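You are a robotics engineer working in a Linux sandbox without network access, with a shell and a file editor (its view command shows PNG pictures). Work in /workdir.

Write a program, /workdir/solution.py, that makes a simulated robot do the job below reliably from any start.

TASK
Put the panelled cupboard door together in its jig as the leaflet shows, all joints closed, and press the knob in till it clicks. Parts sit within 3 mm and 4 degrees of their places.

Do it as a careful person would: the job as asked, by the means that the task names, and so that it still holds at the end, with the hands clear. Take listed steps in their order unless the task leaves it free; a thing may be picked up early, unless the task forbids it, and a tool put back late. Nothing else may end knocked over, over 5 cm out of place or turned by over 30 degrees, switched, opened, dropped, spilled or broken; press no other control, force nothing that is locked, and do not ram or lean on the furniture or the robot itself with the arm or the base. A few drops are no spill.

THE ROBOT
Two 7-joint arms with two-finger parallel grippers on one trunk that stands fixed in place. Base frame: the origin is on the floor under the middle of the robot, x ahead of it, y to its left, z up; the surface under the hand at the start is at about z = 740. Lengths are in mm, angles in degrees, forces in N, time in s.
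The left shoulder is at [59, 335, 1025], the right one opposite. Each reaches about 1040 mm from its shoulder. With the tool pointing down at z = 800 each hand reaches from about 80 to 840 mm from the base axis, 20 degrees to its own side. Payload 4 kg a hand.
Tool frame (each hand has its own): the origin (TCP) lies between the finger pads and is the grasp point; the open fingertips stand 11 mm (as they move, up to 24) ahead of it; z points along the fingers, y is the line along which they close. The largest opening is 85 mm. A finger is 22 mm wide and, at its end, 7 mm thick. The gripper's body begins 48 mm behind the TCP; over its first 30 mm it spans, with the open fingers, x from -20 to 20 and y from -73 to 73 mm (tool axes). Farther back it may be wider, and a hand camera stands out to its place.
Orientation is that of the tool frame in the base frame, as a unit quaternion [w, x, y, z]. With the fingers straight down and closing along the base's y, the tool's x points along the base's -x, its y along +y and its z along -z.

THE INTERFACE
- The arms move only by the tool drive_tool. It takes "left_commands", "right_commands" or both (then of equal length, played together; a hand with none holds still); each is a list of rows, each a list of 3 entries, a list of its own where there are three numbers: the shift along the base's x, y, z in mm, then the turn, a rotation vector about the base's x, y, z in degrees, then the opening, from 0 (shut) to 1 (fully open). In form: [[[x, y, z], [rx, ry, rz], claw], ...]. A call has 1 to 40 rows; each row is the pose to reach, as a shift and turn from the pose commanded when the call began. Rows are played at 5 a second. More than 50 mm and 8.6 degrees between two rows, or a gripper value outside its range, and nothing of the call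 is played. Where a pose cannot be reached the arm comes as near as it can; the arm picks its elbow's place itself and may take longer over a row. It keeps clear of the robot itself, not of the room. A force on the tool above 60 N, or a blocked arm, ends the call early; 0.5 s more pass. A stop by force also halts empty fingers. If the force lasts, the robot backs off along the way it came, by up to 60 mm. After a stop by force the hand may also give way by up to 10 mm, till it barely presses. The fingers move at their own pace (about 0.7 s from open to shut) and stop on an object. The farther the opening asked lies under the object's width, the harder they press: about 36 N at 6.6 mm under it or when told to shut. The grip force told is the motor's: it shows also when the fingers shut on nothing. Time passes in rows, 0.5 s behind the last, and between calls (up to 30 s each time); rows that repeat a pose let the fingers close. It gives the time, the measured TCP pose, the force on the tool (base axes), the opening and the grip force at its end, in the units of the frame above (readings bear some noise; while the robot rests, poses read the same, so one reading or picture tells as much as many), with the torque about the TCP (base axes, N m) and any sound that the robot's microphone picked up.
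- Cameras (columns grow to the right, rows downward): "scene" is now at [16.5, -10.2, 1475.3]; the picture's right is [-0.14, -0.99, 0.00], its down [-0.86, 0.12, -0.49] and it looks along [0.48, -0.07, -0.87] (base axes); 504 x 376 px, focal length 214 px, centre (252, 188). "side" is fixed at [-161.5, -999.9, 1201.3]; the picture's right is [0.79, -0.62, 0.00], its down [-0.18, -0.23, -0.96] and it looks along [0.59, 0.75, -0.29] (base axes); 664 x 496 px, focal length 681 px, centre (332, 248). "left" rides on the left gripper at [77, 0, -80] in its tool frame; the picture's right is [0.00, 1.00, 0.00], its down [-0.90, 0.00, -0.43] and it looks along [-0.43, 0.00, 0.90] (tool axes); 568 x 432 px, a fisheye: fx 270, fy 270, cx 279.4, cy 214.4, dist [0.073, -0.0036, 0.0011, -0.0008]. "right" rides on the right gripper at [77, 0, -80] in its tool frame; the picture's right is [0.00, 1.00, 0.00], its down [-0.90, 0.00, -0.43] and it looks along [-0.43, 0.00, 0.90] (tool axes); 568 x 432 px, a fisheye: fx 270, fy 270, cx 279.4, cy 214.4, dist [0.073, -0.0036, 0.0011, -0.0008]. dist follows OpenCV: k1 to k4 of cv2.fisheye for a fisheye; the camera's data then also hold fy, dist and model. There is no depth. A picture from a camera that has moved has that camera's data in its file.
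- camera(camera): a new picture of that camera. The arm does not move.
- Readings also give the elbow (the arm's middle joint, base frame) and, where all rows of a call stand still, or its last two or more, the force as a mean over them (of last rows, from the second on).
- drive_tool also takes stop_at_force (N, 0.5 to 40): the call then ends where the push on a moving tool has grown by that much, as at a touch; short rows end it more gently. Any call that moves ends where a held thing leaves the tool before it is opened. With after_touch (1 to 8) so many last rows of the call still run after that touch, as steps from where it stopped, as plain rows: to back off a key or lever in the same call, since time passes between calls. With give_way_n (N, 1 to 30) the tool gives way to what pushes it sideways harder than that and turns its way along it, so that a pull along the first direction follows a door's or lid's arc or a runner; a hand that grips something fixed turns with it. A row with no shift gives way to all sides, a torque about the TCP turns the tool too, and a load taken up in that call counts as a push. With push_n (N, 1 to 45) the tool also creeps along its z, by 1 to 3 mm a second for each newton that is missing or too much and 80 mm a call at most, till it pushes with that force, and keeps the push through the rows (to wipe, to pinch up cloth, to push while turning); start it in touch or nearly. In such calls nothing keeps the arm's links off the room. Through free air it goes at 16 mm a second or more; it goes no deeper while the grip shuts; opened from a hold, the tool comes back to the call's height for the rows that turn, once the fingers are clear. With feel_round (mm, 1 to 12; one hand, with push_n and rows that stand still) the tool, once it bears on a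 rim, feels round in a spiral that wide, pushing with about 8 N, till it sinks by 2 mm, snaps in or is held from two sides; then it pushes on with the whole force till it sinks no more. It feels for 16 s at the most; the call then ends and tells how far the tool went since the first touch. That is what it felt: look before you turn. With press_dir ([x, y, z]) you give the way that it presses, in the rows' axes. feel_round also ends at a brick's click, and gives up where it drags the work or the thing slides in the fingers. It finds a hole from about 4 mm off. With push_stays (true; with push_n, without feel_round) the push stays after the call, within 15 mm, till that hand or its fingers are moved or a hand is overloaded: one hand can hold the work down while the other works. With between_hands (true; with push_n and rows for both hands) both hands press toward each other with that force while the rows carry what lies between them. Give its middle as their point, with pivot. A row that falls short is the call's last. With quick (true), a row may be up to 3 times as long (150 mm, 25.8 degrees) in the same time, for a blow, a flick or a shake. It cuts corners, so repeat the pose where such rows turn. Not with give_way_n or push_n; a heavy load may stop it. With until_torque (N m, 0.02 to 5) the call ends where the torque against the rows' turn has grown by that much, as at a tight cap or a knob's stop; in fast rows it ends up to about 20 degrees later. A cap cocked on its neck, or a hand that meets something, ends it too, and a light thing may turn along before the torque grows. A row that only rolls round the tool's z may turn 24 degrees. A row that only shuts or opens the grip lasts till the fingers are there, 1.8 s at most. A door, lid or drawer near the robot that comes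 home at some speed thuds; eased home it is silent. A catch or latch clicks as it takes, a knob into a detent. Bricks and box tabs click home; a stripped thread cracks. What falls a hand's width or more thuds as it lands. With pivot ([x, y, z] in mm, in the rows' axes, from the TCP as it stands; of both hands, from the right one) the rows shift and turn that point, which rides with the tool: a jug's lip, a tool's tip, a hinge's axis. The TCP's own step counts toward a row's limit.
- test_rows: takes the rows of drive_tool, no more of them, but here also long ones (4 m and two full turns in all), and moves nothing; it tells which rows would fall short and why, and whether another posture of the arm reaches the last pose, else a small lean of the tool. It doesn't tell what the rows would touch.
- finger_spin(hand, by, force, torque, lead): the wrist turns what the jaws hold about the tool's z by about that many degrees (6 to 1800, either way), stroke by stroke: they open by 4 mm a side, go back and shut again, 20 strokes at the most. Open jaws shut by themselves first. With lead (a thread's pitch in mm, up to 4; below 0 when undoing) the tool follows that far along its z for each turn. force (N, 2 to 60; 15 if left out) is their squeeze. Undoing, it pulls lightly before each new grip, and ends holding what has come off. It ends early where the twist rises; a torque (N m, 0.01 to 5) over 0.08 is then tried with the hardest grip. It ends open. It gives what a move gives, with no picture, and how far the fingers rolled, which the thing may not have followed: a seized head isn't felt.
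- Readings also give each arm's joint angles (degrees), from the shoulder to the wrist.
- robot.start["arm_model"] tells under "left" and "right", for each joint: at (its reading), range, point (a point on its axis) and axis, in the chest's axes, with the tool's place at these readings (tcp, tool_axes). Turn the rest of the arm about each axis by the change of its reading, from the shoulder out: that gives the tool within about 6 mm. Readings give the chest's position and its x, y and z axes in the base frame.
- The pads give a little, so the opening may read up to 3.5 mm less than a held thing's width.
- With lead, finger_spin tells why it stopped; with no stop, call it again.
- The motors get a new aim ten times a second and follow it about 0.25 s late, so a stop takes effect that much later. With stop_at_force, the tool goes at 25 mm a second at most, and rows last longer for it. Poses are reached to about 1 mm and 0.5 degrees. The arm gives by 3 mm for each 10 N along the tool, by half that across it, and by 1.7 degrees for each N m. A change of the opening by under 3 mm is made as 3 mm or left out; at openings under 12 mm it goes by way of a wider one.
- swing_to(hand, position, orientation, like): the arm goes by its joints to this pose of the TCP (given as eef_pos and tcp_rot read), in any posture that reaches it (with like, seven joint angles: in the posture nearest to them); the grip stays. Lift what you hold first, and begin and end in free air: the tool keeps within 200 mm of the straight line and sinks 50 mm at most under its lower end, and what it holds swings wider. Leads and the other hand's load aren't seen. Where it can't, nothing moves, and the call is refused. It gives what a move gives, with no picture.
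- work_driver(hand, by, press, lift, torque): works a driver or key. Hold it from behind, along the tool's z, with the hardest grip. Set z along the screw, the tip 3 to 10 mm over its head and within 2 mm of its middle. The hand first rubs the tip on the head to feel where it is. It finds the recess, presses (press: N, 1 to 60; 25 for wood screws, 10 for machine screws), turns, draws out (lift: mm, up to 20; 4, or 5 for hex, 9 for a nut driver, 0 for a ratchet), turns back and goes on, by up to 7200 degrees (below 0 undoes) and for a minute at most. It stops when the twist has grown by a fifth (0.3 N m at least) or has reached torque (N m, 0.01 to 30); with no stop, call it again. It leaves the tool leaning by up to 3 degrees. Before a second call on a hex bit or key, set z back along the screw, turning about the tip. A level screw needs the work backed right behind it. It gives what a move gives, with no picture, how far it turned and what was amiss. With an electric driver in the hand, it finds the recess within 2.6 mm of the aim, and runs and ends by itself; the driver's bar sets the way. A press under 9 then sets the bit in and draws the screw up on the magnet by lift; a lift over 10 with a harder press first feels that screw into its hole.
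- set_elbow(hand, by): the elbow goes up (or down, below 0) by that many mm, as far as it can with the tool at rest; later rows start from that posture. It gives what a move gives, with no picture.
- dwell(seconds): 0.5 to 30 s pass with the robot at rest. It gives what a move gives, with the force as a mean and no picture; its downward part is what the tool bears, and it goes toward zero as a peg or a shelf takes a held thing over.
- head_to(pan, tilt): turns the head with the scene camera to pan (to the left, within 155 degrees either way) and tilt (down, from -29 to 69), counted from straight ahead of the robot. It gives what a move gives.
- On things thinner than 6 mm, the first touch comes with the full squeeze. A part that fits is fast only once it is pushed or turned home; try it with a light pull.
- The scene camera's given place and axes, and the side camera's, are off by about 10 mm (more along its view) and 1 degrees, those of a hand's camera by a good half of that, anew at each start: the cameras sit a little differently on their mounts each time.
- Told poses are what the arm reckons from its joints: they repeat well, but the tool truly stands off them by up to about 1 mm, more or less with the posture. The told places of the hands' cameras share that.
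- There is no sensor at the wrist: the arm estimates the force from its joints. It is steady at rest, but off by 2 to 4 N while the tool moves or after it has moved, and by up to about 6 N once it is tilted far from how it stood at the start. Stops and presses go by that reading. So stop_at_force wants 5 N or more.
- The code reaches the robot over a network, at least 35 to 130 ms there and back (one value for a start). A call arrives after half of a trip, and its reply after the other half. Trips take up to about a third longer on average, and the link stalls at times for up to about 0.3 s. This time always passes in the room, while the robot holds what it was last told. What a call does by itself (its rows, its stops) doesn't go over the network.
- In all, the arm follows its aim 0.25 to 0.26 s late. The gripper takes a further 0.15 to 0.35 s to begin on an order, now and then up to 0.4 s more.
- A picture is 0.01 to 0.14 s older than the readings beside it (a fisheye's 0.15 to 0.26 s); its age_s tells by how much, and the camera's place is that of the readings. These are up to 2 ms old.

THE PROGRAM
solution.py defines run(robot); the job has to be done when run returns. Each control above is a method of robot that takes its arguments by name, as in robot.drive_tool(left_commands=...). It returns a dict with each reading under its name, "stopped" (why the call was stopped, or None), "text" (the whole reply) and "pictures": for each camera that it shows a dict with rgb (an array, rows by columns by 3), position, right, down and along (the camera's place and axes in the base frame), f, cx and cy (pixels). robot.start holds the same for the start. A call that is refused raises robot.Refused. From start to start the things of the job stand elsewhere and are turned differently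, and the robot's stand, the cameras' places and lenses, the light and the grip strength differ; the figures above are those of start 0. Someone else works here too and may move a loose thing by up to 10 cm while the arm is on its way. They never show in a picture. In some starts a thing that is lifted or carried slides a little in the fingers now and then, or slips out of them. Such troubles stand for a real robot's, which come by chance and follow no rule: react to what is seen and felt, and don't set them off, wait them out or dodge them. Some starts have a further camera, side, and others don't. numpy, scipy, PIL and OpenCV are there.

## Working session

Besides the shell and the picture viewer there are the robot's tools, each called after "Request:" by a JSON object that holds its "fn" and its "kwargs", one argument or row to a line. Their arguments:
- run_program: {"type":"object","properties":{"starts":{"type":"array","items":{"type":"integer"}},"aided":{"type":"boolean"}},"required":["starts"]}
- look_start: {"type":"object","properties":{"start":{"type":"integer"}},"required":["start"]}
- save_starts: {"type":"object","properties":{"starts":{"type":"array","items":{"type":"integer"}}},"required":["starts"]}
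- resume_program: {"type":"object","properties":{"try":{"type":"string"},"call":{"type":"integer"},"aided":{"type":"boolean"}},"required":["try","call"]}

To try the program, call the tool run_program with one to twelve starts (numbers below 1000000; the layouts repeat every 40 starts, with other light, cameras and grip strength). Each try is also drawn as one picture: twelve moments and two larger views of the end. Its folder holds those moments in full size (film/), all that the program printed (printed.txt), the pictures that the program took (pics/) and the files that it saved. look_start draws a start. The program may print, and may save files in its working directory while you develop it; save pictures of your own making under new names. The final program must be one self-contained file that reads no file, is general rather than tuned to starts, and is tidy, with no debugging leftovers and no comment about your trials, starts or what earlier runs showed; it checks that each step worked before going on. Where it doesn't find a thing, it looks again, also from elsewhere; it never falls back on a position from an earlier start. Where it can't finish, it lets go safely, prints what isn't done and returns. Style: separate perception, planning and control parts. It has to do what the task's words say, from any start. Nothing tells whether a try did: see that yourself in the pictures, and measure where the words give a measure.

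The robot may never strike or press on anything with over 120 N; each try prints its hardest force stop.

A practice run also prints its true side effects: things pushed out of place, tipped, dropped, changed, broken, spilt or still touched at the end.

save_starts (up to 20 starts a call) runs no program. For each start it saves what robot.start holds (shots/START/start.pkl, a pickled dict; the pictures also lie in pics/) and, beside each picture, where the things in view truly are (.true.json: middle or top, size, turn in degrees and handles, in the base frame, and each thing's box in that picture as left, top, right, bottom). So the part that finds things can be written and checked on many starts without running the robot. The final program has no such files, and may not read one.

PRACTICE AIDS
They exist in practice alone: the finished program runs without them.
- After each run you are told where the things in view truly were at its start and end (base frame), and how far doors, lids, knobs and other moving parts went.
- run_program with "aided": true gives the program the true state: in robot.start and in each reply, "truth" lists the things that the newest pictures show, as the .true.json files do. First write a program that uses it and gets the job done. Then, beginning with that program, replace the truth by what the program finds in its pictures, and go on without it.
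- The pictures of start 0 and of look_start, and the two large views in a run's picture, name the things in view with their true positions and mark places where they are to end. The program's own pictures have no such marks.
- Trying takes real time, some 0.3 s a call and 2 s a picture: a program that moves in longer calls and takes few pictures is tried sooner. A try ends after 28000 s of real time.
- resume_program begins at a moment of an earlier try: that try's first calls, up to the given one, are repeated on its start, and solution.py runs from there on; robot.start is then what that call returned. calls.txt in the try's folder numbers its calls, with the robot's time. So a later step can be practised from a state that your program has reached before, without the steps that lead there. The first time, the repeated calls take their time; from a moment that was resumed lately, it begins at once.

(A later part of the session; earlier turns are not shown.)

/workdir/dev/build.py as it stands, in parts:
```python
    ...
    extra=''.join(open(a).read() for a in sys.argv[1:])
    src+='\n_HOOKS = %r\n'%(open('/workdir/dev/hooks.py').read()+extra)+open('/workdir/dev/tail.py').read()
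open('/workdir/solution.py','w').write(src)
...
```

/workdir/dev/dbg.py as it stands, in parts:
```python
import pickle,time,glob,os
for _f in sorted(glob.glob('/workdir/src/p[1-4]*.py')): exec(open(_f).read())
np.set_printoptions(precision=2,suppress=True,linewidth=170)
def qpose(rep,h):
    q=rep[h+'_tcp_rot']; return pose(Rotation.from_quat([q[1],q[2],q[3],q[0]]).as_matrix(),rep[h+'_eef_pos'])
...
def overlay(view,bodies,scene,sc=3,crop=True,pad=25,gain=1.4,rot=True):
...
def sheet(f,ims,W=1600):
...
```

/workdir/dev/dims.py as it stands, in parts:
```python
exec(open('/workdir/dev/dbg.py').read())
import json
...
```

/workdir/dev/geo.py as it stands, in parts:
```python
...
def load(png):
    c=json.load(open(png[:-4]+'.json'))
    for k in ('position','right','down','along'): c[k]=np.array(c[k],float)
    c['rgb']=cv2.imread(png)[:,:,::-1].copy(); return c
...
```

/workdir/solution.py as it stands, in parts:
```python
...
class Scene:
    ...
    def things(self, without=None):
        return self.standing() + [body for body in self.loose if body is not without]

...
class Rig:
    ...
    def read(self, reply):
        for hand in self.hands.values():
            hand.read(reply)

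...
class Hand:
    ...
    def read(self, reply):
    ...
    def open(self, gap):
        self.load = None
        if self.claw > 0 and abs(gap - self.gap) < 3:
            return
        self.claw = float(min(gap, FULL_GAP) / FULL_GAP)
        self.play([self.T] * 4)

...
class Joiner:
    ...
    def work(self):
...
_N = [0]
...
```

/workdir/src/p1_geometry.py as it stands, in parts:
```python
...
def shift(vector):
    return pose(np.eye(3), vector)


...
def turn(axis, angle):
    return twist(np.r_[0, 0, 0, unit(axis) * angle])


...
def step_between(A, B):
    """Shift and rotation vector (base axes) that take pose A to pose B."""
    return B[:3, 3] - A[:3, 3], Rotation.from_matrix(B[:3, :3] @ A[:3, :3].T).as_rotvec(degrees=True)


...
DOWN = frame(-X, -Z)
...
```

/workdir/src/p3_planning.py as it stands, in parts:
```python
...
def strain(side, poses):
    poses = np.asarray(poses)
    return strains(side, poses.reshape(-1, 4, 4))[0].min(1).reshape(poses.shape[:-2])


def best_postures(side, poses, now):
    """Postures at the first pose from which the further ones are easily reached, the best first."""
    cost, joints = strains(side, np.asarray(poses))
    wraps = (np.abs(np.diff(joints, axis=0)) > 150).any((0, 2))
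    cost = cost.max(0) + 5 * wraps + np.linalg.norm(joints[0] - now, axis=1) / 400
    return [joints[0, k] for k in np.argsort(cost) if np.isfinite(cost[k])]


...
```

View /workdir/runs/010_start0/film.png

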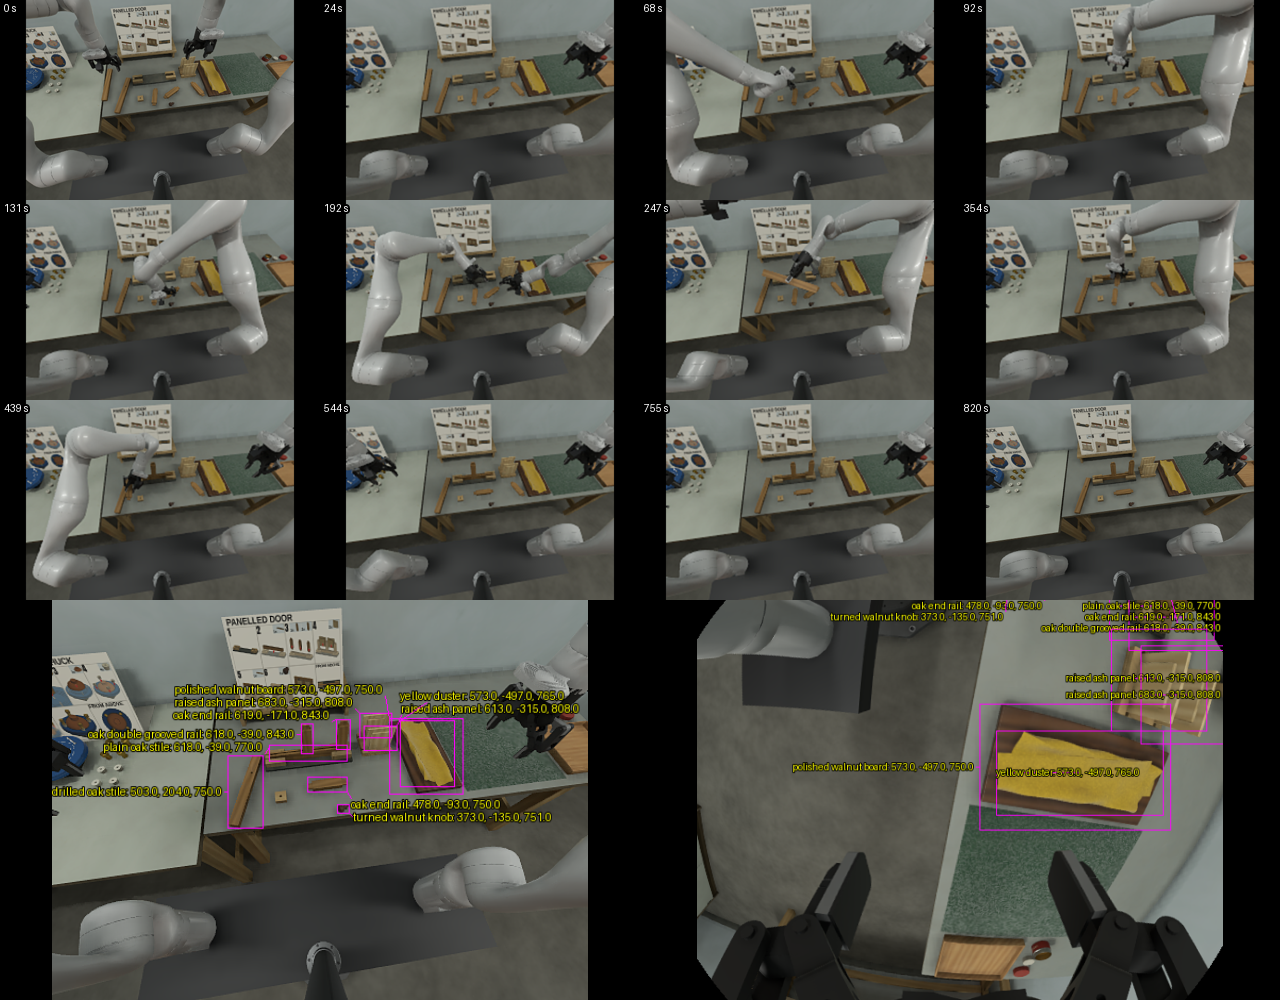

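```bash
cd /workdir && ls -la --time-style=full-iso runs/ | cut -c30-; for d in runs/008_start*; do ls -la --time-style=full-iso $d | cut -c30- | sed -n 4,12p; tail -1 $d/calls.txt; done; sed -n 278,345p runs/010_start0/calls.txt | cut -c1-150
```

```text
6 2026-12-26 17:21:22.411025486 +0000 .
6 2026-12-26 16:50:06.246946352 +0000 ..
6 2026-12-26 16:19:42.012012097 +0000 002_start1
6 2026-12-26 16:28:41.246892153 +0000 004_start0
6 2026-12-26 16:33:29.342904304 +0000 005_start0
6 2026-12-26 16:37:59.194915686 +0000 006_start0
6 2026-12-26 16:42:11.274926319 +0000 007_start0
6 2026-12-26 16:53:05.726953922 +0000 008_start0
6 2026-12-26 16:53:05.514953913 +0000 008_start1
6 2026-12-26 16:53:49.166955754 +0000 008_start10
6 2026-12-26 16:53:50.474955810 +0000 008_start13
6 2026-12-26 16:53:10.494954123 +0000 008_start27
6 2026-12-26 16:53:07.534953998 +0000 008_start33
6 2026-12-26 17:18:46.287018900 +0000 009_start0
6 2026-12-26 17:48:34.119094308 +0000 010_start0
 1109 1970-01-01 00:00:00.000000000 +0000 calls.txt
 4096 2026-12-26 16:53:05.718953922 +0000 film
21504 1970-01-01 00:00:00.000000000 +0000 film.png
 4096 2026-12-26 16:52:50.056603437 +0000 pics
 1746 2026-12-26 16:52:50.062953262 +0000 printed.txt
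 2925 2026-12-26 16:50:49.703121023 +0000 solution.py
77357 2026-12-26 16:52:54.994953470 +0000 views.pkl
57 68.0 s drive_tool
 1108 1970-01-01 00:00:00.000000000 +0000 calls.txt
 4096 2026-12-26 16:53:05.502953913 +0000 film
24822 1970-01-01 00:00:00.000000000 +0000 film.png
 4096 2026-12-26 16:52:49.609759867 +0000 pics
 1744 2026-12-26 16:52:49.614953243 +0000 printed.txt
 2925 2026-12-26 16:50:49.496076395 +0000 solution.py
77356 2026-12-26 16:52:53.990953427 +0000 views.pkl
57 65.6 s drive_tool
 1108 1970-01-01 00:00:00.000000000 +0000 calls.txt
 4096 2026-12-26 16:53:49.154955754 +0000 film
98396 1970-01-01 00:00:00.000000000 +0000 film.png
 4096 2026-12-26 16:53:34.080647725 +0000 pics
 1762 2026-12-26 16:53:34.086955118 +0000 printed.txt
 2925 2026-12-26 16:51:37.695792500 +0000 solution.py
77200 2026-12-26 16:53:38.150955290 +0000 views.pkl
57 65.0 s drive_tool
 1108 1970-01-01 00:00:00.000000000 +0000 calls.txt
 4096 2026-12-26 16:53:50.462955809 +0000 film
19818 1970-01-01 00:00:00.000000000 +0000 film.png
 4096 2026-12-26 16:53:35.319309881 +0000 pics
 1744 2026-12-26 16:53:35.326955171 +0000 printed.txt
 2925 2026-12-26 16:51:39.931778499 +0000 solution.py
76793 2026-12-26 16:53:39.538955348 +0000 views.pkl
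57 65.3 s drive_tool
 1109 1970-01-01 00:00:00.000000000 +0000 calls.txt
 4096 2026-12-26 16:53:10.482954123 +0000 film
11200 1970-01-01 00:00:00.000000000 +0000 film.png
 4096 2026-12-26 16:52:55.654390600 +0000 pics
 1774 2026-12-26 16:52:55.658953498 +0000 printed.txt
 2925 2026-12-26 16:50:51.307794611 +0000 solution.py
79206 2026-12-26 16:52:59.146953645 +0000 views.pkl
57 66.7 s drive_tool
 1109 1970-01-01 00:00:00.000000000 +0000 calls.txt
 4096 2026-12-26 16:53:07.522953998 +0000 film
38823 1970-01-01 00:00:00.000000000 +0000 film.png
 4096 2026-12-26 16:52:50.165887615 +0000 pics
 1741 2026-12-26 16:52:50.170953266 +0000 printed.txt
 2925 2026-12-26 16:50:48.400587712 +0000 solution.py
79609 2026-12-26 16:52:55.790953503 +0000 views.pkl
57 66.7 s drive_tool
278 460.1 s drive_tool
279 461.2 s dwell
280 461.3 s camera
281 462.2 s drive_tool
282 463.0 s drive_tool
283 463.8 s drive_tool
284 464.8 s dwell
285 464.9 s camera
286 465.0 s camera
287 465.9 s drive_tool
288 466.7 s drive_tool
289 467.5 s drive_tool
290 468.6 s dwell
291 468.6 s camera
292 468.7 s camera
293 469.6 s drive_tool
294 470.4 s drive_tool
295 471.2 s drive_tool
296 472.3 s dwell
297 472.3 s camera
298 472.4 s camera
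299 473.3 s drive_tool
300 474.1 s drive_tool
301 474.9 s drive_tool
302 475.7 s drive_tool
303 476.4 s drive_tool
304 477.2 s drive_tool
305 478.8 s drive_tool
306 479.6 s drive_tool
307 480.3 s drive_tool
308 481.1 s drive_tool
309 482.5 s drive_tool
310 483.3 s drive_tool
311 484.1 s drive_tool
312 484.8 s drive_tool
313 486.3 s drive_tool
314 487.1 s drive_tool
315 487.8 s drive_tool
316 488.6 s drive_tool
317 490.2 s drive_tool
318 491.1 s drive_tool
319 491.9 s drive_tool
320 492.7 s drive_tool
321 494.1 s drive_tool
322 494.9 s drive_tool
323 495.7 s drive_tool
324 496.4 s drive_tool
325 497.9 s drive_tool
326 498.7 s drive_tool
327 499.4 s drive_tool
328 500.2 s drive_tool
329 501.9 s drive_tool
330 502.6 s drive_tool
331 503.4 s drive_tool
332 504.2 s drive_tool
333 505.8 s drive_tool
334 506.6 s drive_tool
335 507.3 s drive_tool
336 508.1 s drive_tool
337 509.5 s drive_tool
338 509.7 s test_rows
339 510.7 s drive_tool
340 515.6 s swing_to
341 519.8 s swing_to
342 519.9 s test_rows
343 520.9 s drive_tool
344 523.9 s swing_to
345 527.8 s swing_to
```

```bash
cd /workdir && cat > dev/replay.py <<'EOF'
"""replay(run_dir, upto) -> namespace, joiner : replays a tape through the run's own solution.py"""
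import pickle, os, sys
class Stop(BaseException): pass
class Player:
    class Refused(Exception): pass
    def __init__(s, start, tape, upto): s.start, s.tape, s.upto, s.n = start, tape, upto, 0
    def __getattr__(s, name):
        def f(**kw):
            if s.n >= s.upto or s.n >= len(s.tape): raise Stop()
            nm, k, rep = s.tape[s.n]; s.n += 1
            if nm != name: raise RuntimeError(f'tape diverged at {s.n}: {nm} vs {name}')
            if isinstance(rep, tuple): raise s.Refused(rep[1])
            return rep
        return f
def replay(run, upto=10**9, code=None, patch=None):
    os.environ['REPLAY'] = '1'
    G = {'__name__': 'sol'}
    exec(compile(open(code or f'/workdir/runs/{run}/solution.py').read(), 'sol', 'exec'), G)
    for line in open('/workdir/dev/dbg.py').read().split('\n')[:0]: pass
    exec('\n'.join(l for l in open('/workdir/dev/dbg.py').read().split('\n') if not l.startswith('for _f in')), G)
    if patch: exec(patch, G)
    start, tape = pickle.load(open(f'/workdir/runs/{run}/tape.pkl', 'rb'))
    rec = G['_Rec'](Player(start, tape, upto)); J = G['Joiner'](rec)
    G['J'] = J; G['TAPE'] = tape
    try: J.work()
    except Stop: pass
    except G['Trouble'] as e: print('trouble', e)
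    return G
EOF
cat > /tmp/a.py <<'EOF'
import sys; sys.path.insert(0,'/workdir/dev')
from replay import replay
G=replay('010_start0',302,patch="VV=[]\n_wrap(Hand,'look',after=lambda r,s,h: VV.append((_N[0],h.name,r)))")
exec('''
h=J.rig.hands[1]; sc=J.scene
print([(n,k) for n,k,v in VV[-8:]])
print(h.load.T, h.T); print(sc.door['bottom stile'].T, sc.jig.T)
ims=[overlay(v,[h.load,sc.door['bottom stile']],sc.things(),sc=2,crop=False) for n,k,v in VV[-2:]]
sheet('/tmp/o.png',ims,W=2400)
''',G)
EOF
time python /tmp/a.py
```

```text
[(276, 'left'), (283, 'right'), (288, 'left'), (289, 'right'), (294, 'left'), (295, 'right'), (300, 'left'), (301, 'right')]
[[ -0.    -0.    -1.   623.67]
 [  0.    -1.     0.    93.2 ]
 [ -1.    -0.     0.   864.16]
 [  0.     0.     0.     1.  ]] [[ -0.5   -0.01   0.87 607.  ]
 [  0.01   1.     0.01  92.8 ]
 [ -0.87   0.01  -0.5  862.9 ]
 [  0.     0.     0.     1.  ]]
[[ -0.01   0.01  -1.   619.59]
 [ -1.     0.01   0.01 -39.62]
 [  0.01   1.     0.01 767.12]
 [  0.     0.     0.     1.  ]] [[  1.    -0.     0.   617.96]
 [  0.     1.    -0.   -39.71]
 [ -0.     0.     1.   740.06]
 [  0.     0.     0.     1.  ]]
real	0m23.535s
user	0m29.510s
sys	0m0.404s
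```

View /tmp/o.png

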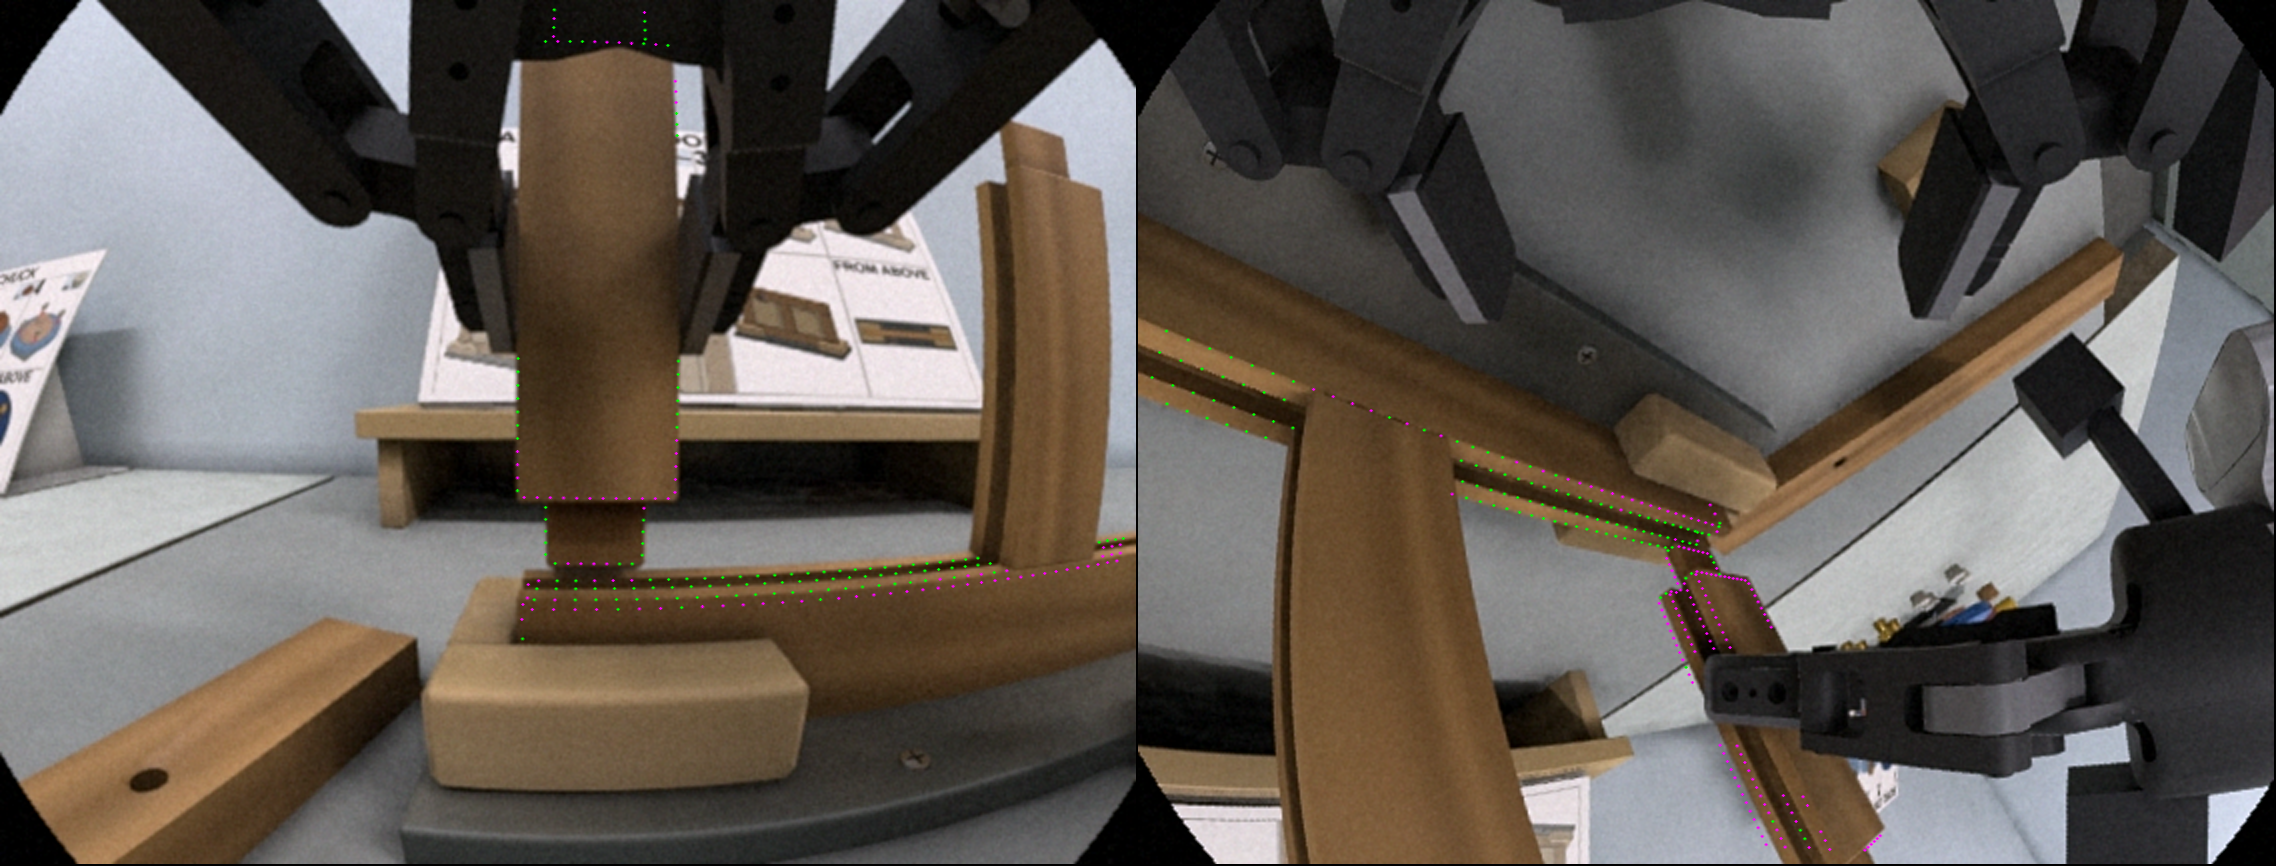

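```bash
cd /workdir && cat > /tmp/b.py <<'EOF'
exec(open('/workdir/dev/dbg.py').read())
start,tape=pickle.load(open('runs/010_start0/tape.pkl','rb'))
last=start; cum={'left':np.zeros(3),'right':np.zeros(3)}
for n,(nm,kw,rep) in enumerate(tape,1):
    if isinstance(rep,tuple) or 'left_eef_pos' not in rep: continue
    if 186<n<252:
        h='right'; A,B=qpose(last,h),qpose(rep,h); m,s=step_between(A,B)
        if nm=='drive_tool' and h+'_commands' in kw:
            r=kw[h+'_commands'][-1]; cum[h]+=np.array(r[0])-m
            print(n,len(kw[h+'_commands']),'cmd',np.array(r[0]),'got',m,'cum',cum[h],'rot res',np.array(r[1])-s,'F',np.array(rep[h+'_contact_force']),'S' if rep['stopped'] else '')
        elif nm=='dwell': cum[h]-=m; print(n,'dwell',m,s,np.array(rep[h+'_contact_force']))
        elif nm=='swing_to' and kw['hand']==h: cum[h]=np.array(kw['position'])-B[:3,3]; print(n,'swing',cum[h])
    last=rep
print(tape[237][2]['text'])
print(tape[237][2].keys())
EOF
python /tmp/b.py | cut -c1-200
```

```text
187 4 cmd [0. 0. 0.] got [0.  0.  0.1] cum [ 0.   0.  -0.1] rot res [ 0.01  0.01 -0.08] F [ 0.3  1.3 -0.8] 
189 1 cmd [ 0.  0. 25.] got [-0.1  0.2 25.3] cum [ 0.1 -0.2 -0.4] rot res [-0.01 -0.01  0.08] F [-0.3 -0.2 -1. ] 
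190 swing [-0.2  -0.19  0.44]
192 dwell [-0.2  0.   0.4] [ 0.28 -0.33  0.1 ] [-2.5  1.3 -0.8]
194 2 cmd [  0.26   0.1  -29.95] got [ -0.2   0.3 -30.1] cum [ 0.46 -0.39  0.2 ] rot res [-0.01 -0.06 -0.17] F [-3.8  0.7 -1.1] 
195 9 cmd [  0.46  -0.2  -33.85] got [  1.3  -0.8 -33.7] cum [-0.38  0.21  0.05] rot res [ 0.12 -0.14 -0.12] F [-3.   1.7 -0.1] 
196 5 cmd [0. 0. 0.] got [0.1 0.  0.2] cum [-0.48  0.21 -0.15] rot res [0. 0. 0.] F [-3.   1.4 -0.1] 
197 2 cmd [ 0.  0. 34.] got [-0.3 -0.3 33.7] cum [-0.18  0.51  0.15] rot res [0. 0. 0.] F [-3.5  0.9 -2.8] 
202 swing [-0.48 -0.61 -0.29]
203 swing [-0.21 -0.11 -0.3 ]
205 2 cmd [ -0.21  -0.11 -25.3 ] got [ -0.7   0.3 -25.6] cum [ 0.28 -0.53 -0.  ] rot res [-0.25 -0.08  0.05] F [ 3.1 -0.3  1.5] 
206 dwell [ 0.3 -0.3  0.5] [ 0.04  0.   -0.11] [ 3.2 -0.3  1.7]
212 dwell [ 0.  -0.1  0. ] [0. 0. 0.] [3.9 0.2 1.2]
214 1 cmd [ -0.17   0.06 -18.5 ] got [  0.    0.2 -18. ] cum [-0.18 -0.26 -1.01] rot res [-0.11 -0.13 -0.3 ] F [ 3.3 -1.4  3.2] 
215 1 cmd [-0.17 -0.14 -0.5 ] got [-1.3 -0.1 -0.9] cum [ 0.95 -0.3  -0.61] rot res [0.33 0.12 0.13] F [ 3.8 -0.7  2.9] 
216 1 cmd [ 1.13 -0.04  0.4 ] got [1.8 0.1 1.1] cum [ 0.28 -0.44 -1.31] rot res [-0.14  0.27  0.06] F [ 3.7 -0.5  2.5] 
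217 dwell [-0.1  0.1 -0.2] [0. 0. 0.] [ 3.7 -0.5  2.5]
220 1 cmd [0.95 0.28 0.18] got [ 0.7 -0.2  0.6] cum [ 0.63 -0.06 -1.54] rot res [-0.12 -0.13 -0.13] F [ 4.1 -0.8  1.4] 
221 1 cmd [ 0.25  0.48 -0.42] got [ 0.6  1.1 -0.5] cum [ 0.28 -0.68 -1.46] rot res [-0.12 -0.13 -0.13] F [ 4.3 -0.8  1.4] 
222 1 cmd [-0.35 -0.62  0.08] got [-0.4 -0.3 -0.5] cum [ 0.33 -1.   -0.88] rot res [ 0.5   0.28 -0.13] F [ 3.6 -1.1  1.5] 
223 dwell [ 0.1 -0.3 -0.2] [0. 0. 0.] [ 3.6 -1.   1.5]
226 1 cmd [0.37 0.14 0.83] got [ 0.2 -0.5  1.5] cum [ 0.4  -0.06 -1.35] rot res [-0.12 -0.11 -0.07] F [ 2.9 -0.8  2.2] 
227 1 cmd [ 0.17  0.64 -0.67] got [ 0.5  1.5 -0.4] cum [ 0.08 -0.93 -1.62] rot res [-0.08 -0.11  0.44] F [ 3.4 -1.3  1.8] 
228 1 cmd [-0.33 -0.86 -0.27] got [-0.6 -2.  -0.8] cum [ 0.35  0.21 -1.09] rot res [-0.12 -0.21 -0.07] F [ 3.4 -0.6  1.8] 
229 dwell [0.1 0.3 0.1] [0. 0. 0.] [ 3.3 -0.6  1.8]
232 1 cmd [0.36 0.83 0.42] got [0.5 1.3 0.1] cum [ 0.12 -0.57 -0.87] rot res [-0.03  0.27 -0.14] F [ 3.8 -0.9  1.3] 
233 1 cmd [-0.14 -0.47  0.32] got [-0.3 -1.4  0. ] cum [ 0.28  0.36 -0.55] rot res [-0.03  0.27 -0.14] F [ 3.7 -0.5  1.4] 
234 1 cmd [0.16 0.93 0.32] got [0.6 1.3 1. ] cum [-0.15 -0.01 -1.23] rot res [-0.08 -0.24 -0.04] F [ 2.1 -1.   0.2] 
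235 1 cmd [-0.44 -0.37 -2.68] got [-0.3 -1.  -2.9] cum [-0.29  0.62 -1.01] rot res [-0.08 -0.24 -0.04] F [ 2.4 -0.7  1. ] 
236 1 cmd [-0.14  0.63  0.22] got [-0.9  1.6 -0.1] cum [ 0.47 -0.35 -0.69] rot res [0.   0.12 0.37] F [ 2.7 -0.4  1.4] 
237 1 cmd [ 0.76 -0.97  0.32] got [ 0.9 -1.5  0.6] cum [ 0.34  0.18 -0.97] rot res [ 0.54  0.12 -0.03] F [ 2.9 -0.2  1.1] 
238 10 cmd [ -0.14   0.53 -23.28] got [ -0.5   0.3 -20. ] cum [ 0.7   0.41 -4.25] rot res [0.03 0.12 0.01] F [ 2.  -0.9  3.6] S
239 1 cmd [ 1.26  0.23 19.72] got [ 2.7 -0.1 19.2] cum [-0.73  0.74 -3.73] rot res [-0.44  0.02 -0.06] F [2.7 0.7 1.9] 
240 1 cmd [-1.44  0.33  0.52] got [-2.7  0.7  1.1] cum [ 0.53  0.37 -4.31] rot res [ 0.07  0.02 -0.1 ] F [ 2.9 -0.7  2.2] 
241 1 cmd [ 1.26 -0.37 -0.58] got [ 1.5 -0.1 -1. ] cum [ 0.3   0.09 -3.88] rot res [ 0.07 -0.13 -0.1 ] F [ 2.9 -0.4  1.8] 
242 10 cmd [ -0.24  -0.27 -22.58] got [ -0.5  -0.1 -19.3] cum [ 0.56 -0.08 -7.16] rot res [-0.01 -0.13  0.11] F [-1.5 -0.7  7.7] 
243 1 cmd [-1.54 -0.17 19.72] got [-1.  -0.8 16.2] cum [ 0.03  0.55 -3.64] rot res [ 0.07 -0.13 -0.1 ] F [ 3.  -0.6  0.8] 
244 1 cmd [-0.54  0.63  3.52] got [-0.2  1.3  4.5] cum [-0.31 -0.12 -4.62] rot res [0.03 0.02 0.01] F [ 3.9 -1.5  1. ] 
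245 1 cmd [-0.34 -0.67 -0.98] got [-0.2 -1.4 -1.9] cum [-0.44  0.61 -3.7 ] rot res [ 0.14 -0.09  0.05] F [ 3.3 -1.   1.4] 
246 9 cmd [ -0.14   0.73 -22.08] got [ -0.2   1.1 -19. ] cum [-0.38  0.24 -6.78] rot res [-0.23  0.38  0.02] F [ 1.9 -1.9  8. ] 
247 4 cmd [0. 0. 0.] got [ 0.  -0.1  0.1] cum [-0.38  0.34 -6.88] rot res [-0.   -0.11  0.  ] F [ 3.3 -0.8  2.7] 
248 3 cmd [-39.01   0.29  38.77] got [-39.1   0.8  36.4] cum [-0.29 -0.17 -4.51] rot res [-0.11  0.11 -0.04] F [ 4.  -1.5  1.9] 
249 dwell [ 0.3 -0.1 -0.4] [-0.11  0.11 -0.04] [ 3.8 -1.6  1.8]
clock: 390.4
left_eef_pos: [591.5, 21.8, 843.2]
left_tcp_rot: [0.414, 0.342, 0.75, -0.386]
left_contact_force: [0.2, -1.4, -0.7]
left_torque: [0.1, 0.16, 0.11]
left_finger_gap: 85.1
left_finger_force: 0.0
left_joint angles: [-11.4, 60.0, -24.8, 109.7, -108.9, 44.6, -23.2]
left_elbow: [415.0, 408.0, 1237.0]
right_eef_pos: [602.1, -39.1, 848.3]
right_tcp_rot: [0.383, 0.001, 0.924, -0.004]
right_contact_force: [2.0, -0.9, 3.6]
right_torque: [0.25, 0.26, 0.3]
right_finger_gap: 35.8
right_finger_force: 35.3
right_joint angles: [23.7, 45.6, -27.7, 107.6, 104.6, 46.5, 50.7]
right_elbow: [336.1, -215.0, 1321.1]
right joints allow a turn about the tool's z of: [260.0, -130.0]
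chest position: [-0.1, 0.2, 1024.9]
chest axes: [[1.0, 0.0, 0.0], [0.0, 1.0, 0.0], [0.0, 0.0, 1.0]]
head pan, tilt: [-8.0, 60.8]
stopped in row 10 (right hand): the force on the tool changed by as much as was asked; the commanded pose now lies on the row's line, as far along as the tool got
dict_keys(['stopped', 'text', 'clock', 'left_eef_pos', 'left_tcp_rot', 'left_contact_force', 'left_torque', 'left_finger_gap', 'left_finger_force', 'left_joint angles', 'left_elbow', 'right_eef_pos', 
```

```bash
cd /workdir && grep -n "REFUSED\|oracle\|no way" runs/010_start0/log.txt | cut -c1-260 | head -30; grep "post " runs/010_start0/log.txt | cut -c1-200; python - <<'EOF'
exec(open('/workdir/dev/dbg.py').read())
for p,yaw in [((330,470,1080),80),((400,480,1050),45),((420,450,1060),30),((450,450,1050),20),((380,420,1080),30),((400,500,1060),20),((420,520,1040),0)]:
    T=shift(p)@turn(Z,yaw)@DOWN
    print(p,yaw,strain(1,T),best_postures(1,[T],np.array([-9,28,-38,85,17,73,149]))[0].round())
EOF
```

```text
4:[ 35]   no way left [578.  87. 862.] [504.  55. 836.] [ 0.71 -0.56 -0.44]
6:[ 47]   no way right [575. -57. 924.] [ 578. -163.  862.] [ 0.26  0.76 -0.6 ]
7:[ 47]   no way right [575. -57. 924.] [ 504. -131.  836.] [ 0.71  0.56 -0.44]
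9:[ 54]   no way left [ 330.  470. 1080.] [ 360. -100.  831.] [ 0.28 -0.   -0.96]
11:[ 57]   no way left [ 330.  470. 1080.] [378. -60. 801.] [ 0.16 -0.61 -0.77]
12:[ 57]   no way left [ 330.  470. 1080.] [398. -88. 821.] [ 0.02 -0.44 -0.9 ]
15:[ 60]   no way left [ 330.  470. 1080.] [481. 171. 846.] [ 0.31  0.34 -0.89]
18:[ 63]   no way right [ 394. -100.  827.] [ 476. -273.  828.] [ 0.05 -0.7  -0.71]
25:[ 78]   no way right [ 455. -235.  822.] [644. 253. 832.] [ 0.    0.7  -0.71]
26:[ 78]   no way right [ 455. -235.  822.] [623. 267. 841.] [ 0.06  0.62 -0.78]
27:[ 78]   no way right [ 455. -235.  822.] [653. 242. 821.] [-0.01  0.71 -0.7 ]
48:[108] REFUSED swing_to it found no way there; nothing moved
49:[108] TROUBLE swing_to was refused: it found no way there; nothing moved
50:[109] REFUSED swing_to it found no way there; nothing moved
51:[109] TROUBLE swing_to was refused: it found no way there; nothing moved
52:[110] REFUSED swing_to it found no way there; nothing moved
53:[110] TROUBLE swing_to was refused: it found no way there; nothing moved
98:[252]   no way left [592.  22. 843.] [447. -24. 832.] [-0.49  0.1  -0.87]
136:[340]   no way left [605.  91. 859.] [478. -96. 797.] [-0.01 -0.5  -0.87]
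[ 55]   post ('right', array([-0.17, -0.37,  0.91]), array([-0.34, -0.41,  0.85]), array([   8.,   30.,  -41.,  127., -129.,  -28.,   -1.]))
[ 58]   post ('right', array([-0.34,  0.41,  0.85]), array([-0.34,  0.41,  0.85]), array([  20.,   49.,  -45.,   99., -131.,  -74.,  -96.]))
[ 61]   post ('left', array([-0.1 , -0.71,  0.7 ]), array([-0.22, -0.79,  0.57]), array([ 22.,  51., -25.,  78.,  41.,  80.,  51.]))
[ 66]   post ('right', array([-0.3 ,  0.76,  0.57]), array([-0.3 ,  0.76,  0.57]), array([  15.,   40.,  -27.,  115., -118.,  -66., -147.]))
[ 72]   post ('left', array([0.16, 0.8 , 0.58]), array([0.17, 0.8 , 0.57]), array([  -2.,   56.,  -23.,   82.,  -28.,   61., -115.]))
[ 76]   post ('right', array([-0.48, -0.56,  0.68]), array([-0.7 , -0.42,  0.57]), array([ -38.,   43.,  -27.,  126.,  -63.,   29., -116.]))
[ 83]   post ('left', array([-0.06, -0.82,  0.57]), array([-0.06, -0.82,  0.57]), array([  15.,   64.,  -23.,   56., -128.,  -92., -114.]))
[ 90]   post ('left', array([0.7 , 0.42, 0.57]), array([0.7 , 0.42, 0.57]), array([ 13.,  67., -22.,  58., -26.,  73.,   5.]))
[142]   post ('left', array([-0.67,  0.67,  0.32]), array([-0.53,  0.76,  0.37]), array([-27.,  61., -40., 119.,  58., -30., 125.]))
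[211]   post ('left', array([-0.46,  0.88,  0.09]), array([-0.53,  0.76,  0.37]), array([ -12.,   60.,  -25.,  110., -109.,   45.,  -23.]))
[281]   post ('right', array([-0.38, -0.8 ,  0.47]), array([-0.53, -0.76,  0.37]), array([-15.,  77., -32., 126.,  45., -62.,  12.]))
[409]   post ('left', array([-0.66,  0.67,  0.33]), array([-0.53,  0.76,  0.37]), array([  3.,  60., -22., 116.,  44., -51., 102.]))
(330, 470, 1080) 80 0.0 [-113.   13. -102.  101.   13.   82.  109.]
(400, 480, 1050) 45 0.0 [-73.  16. -64.  96.  15.  77. 141.]
(420, 450, 1060) 30 0.041226151098545626 [-65.  17. -62.  93.  15.  79. 151.]
(450, 450, 1050) 20 0.06199620424197447 [-64.  27. -74.  90.  27.  83. 149.]
(380, 420, 1080) 30 0.00895632334398901 [-85.  13. -85.  97.  13.  82. 148.]
(400, 500, 1060) 20 0.18389727061081435 [-82.  35. -94.  93.  34.  90. 147.]
(420, 520, 1040) 0 0.18 [-77.  46. -99.  91.  45.  96. 160.]
```

```bash
cd /workdir && cat > /tmp/b.py <<'EOF'
exec(open('/workdir/dev/dbg.py').read())
start,tape=pickle.load(open('runs/010_start0/tape.pkl','rb'))
for n,(nm,kw,rep) in enumerate(tape,1):
    if 106<=n<=119:
        print(n,nm,{k:(np.round(v,1) if isinstance(v,list) else v) for k,v in kw.items()} if nm=='swing_to' else '')
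        if not isinstance(rep,tuple) and 'left_eef_pos' in rep: print('     ',rep['clock'],rep['left_eef_pos'],rep['left_joint angles'],rep['right_eef_pos'],rep['right_elbow'])
print(start['arm_model']['left']['range'])
last=0
d=[]
for n,(nm,kw,rep) in enumerate(tape,1):
    if not isinstance(rep,tuple) and 'clock' in rep:
        d.append((nm,rep['clock']-last)); last=rep['clock']
import collections
t=collections.defaultdict(list)
for k,v in d: t[k].append(v)
for k in t: print(k,len(t[k]),round(sum(t[k])))
EOF
python /tmp/b.py | cut -c1-250
```

```text
106 drive_tool 
      212.8 [580.7, 330.4, 768.2] [-28.2, 50.0, -41.2, 111.1, -99.5, -27.9, -65.5] [455.0, -235.4, 821.6] [282.9, -509.0, 1334.2]
107 drive_tool 
      213.8 [580.2, 330.5, 802.2] [-31.0, 47.0, -45.9, 110.2, -107.9, -31.4, -57.7] [455.0, -235.3, 821.5] [282.9, -509.0, 1334.2]
108 swing_to {'hand': 'left', 'position': array([607.6, 121.9, 975.9]), 'orientation': array([ 0.4,  0.5,  0.8, -0. ]), 'like': array([-16.7,  27.2, -39. , 113.8, -70.5,  -0. , -58. ])}
109 swing_to {'hand': 'left', 'position': array([ 603.7,  102. , 1024.3]), 'orientation': array([ 0.4,  0.5,  0.8, -0.1]), 'like': array([-32.6,  31.6, -59.8, 113.8, -55.9,  -2.3, -72. ])}
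110 swing_to {'hand': 'left', 'position': array([ 580.5,   59.6, 1035. ]), 'orientation': array([ 0.5,  0.5,  0.7, -0.2]), 'like': array([-34.8,  36.9, -67.2, 113.8, -40.4,  -0.8, -86.9])}
111 swing_to {'hand': 'left', 'position': array([ 410.3,   35.9, 1015.6]), 'orientation': array([ 0.3,  0.8,  0.4, -0. ]), 'like': array([ -37.5,   37.4,  -98.1,  117.5, -131.4,  -38.6,   43.7])}
      220.0 [410.2, 36.1, 1015.0] [-35.6, 40.0, -96.1, 116.3, -128.6, -39.4, 43.3] [455.0, -235.4, 821.6] [282.8, -508.1, 1334.0]
112 dwell 
      221.1 [410.3, 36.1, 1015.0] [-35.6, 40.0, -96.0, 116.3, -128.6, -39.4, 43.2] [455.0, -235.4, 821.6] [282.8, -508.1, 1334.0]
113 camera 
114 drive_tool 
      223.2 [410.3, 36.1, 1015.0] [-35.6, 40.0, -96.0, 116.3, -128.6, -39.4, 43.2] [455.0, -235.3, 821.6] [282.8, -508.1, 1334.0]
115 swing_to {'hand': 'right', 'position': array([ 453.3,  -63.9, 1040.3]), 'orientation': array([-0.1, -0.4,  0.8,  0.5]), 'like': array([  -8.9,   45.7,  -27.4,   75.3,  -36.8,   92. , -136.3])}
      227.2 [410.3, 35.8, 1015.4] [-35.5, 40.0, -96.1, 116.2, -128.6, -39.5, 43.3] [453.2, -63.2, 1040.2] [358.0, -386.9, 1316.0]
116 test_rows 
117 drive_tool 
      228.0 [410.4, 35.7, 1015.3] [-35.5, 40.0, -96.0, 116.2, -128.6, -39.5, 43.2] [439.4, -47.9, 1028.6] [355.9, -379.8, 1320.1]
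118 dwell 
      229.1 [410.4, 35.7, 1015.4] [-35.5, 40.0, -96.1, 116.2, -128.6, -39.5, 43.3] [439.6, -47.9, 1029.0] [355.9, -379.8, 1320.1]
119 camera 
[[-175.0, 175.0], [-126.0, 126.0], [-175.0, 175.0], [2.0, 145.0], [-175.0, 175.0], [-117.0, 117.0], [-175.0, 175.0]]
swing_to 126 489
dwell 90 96
drive_tool 192 235
```

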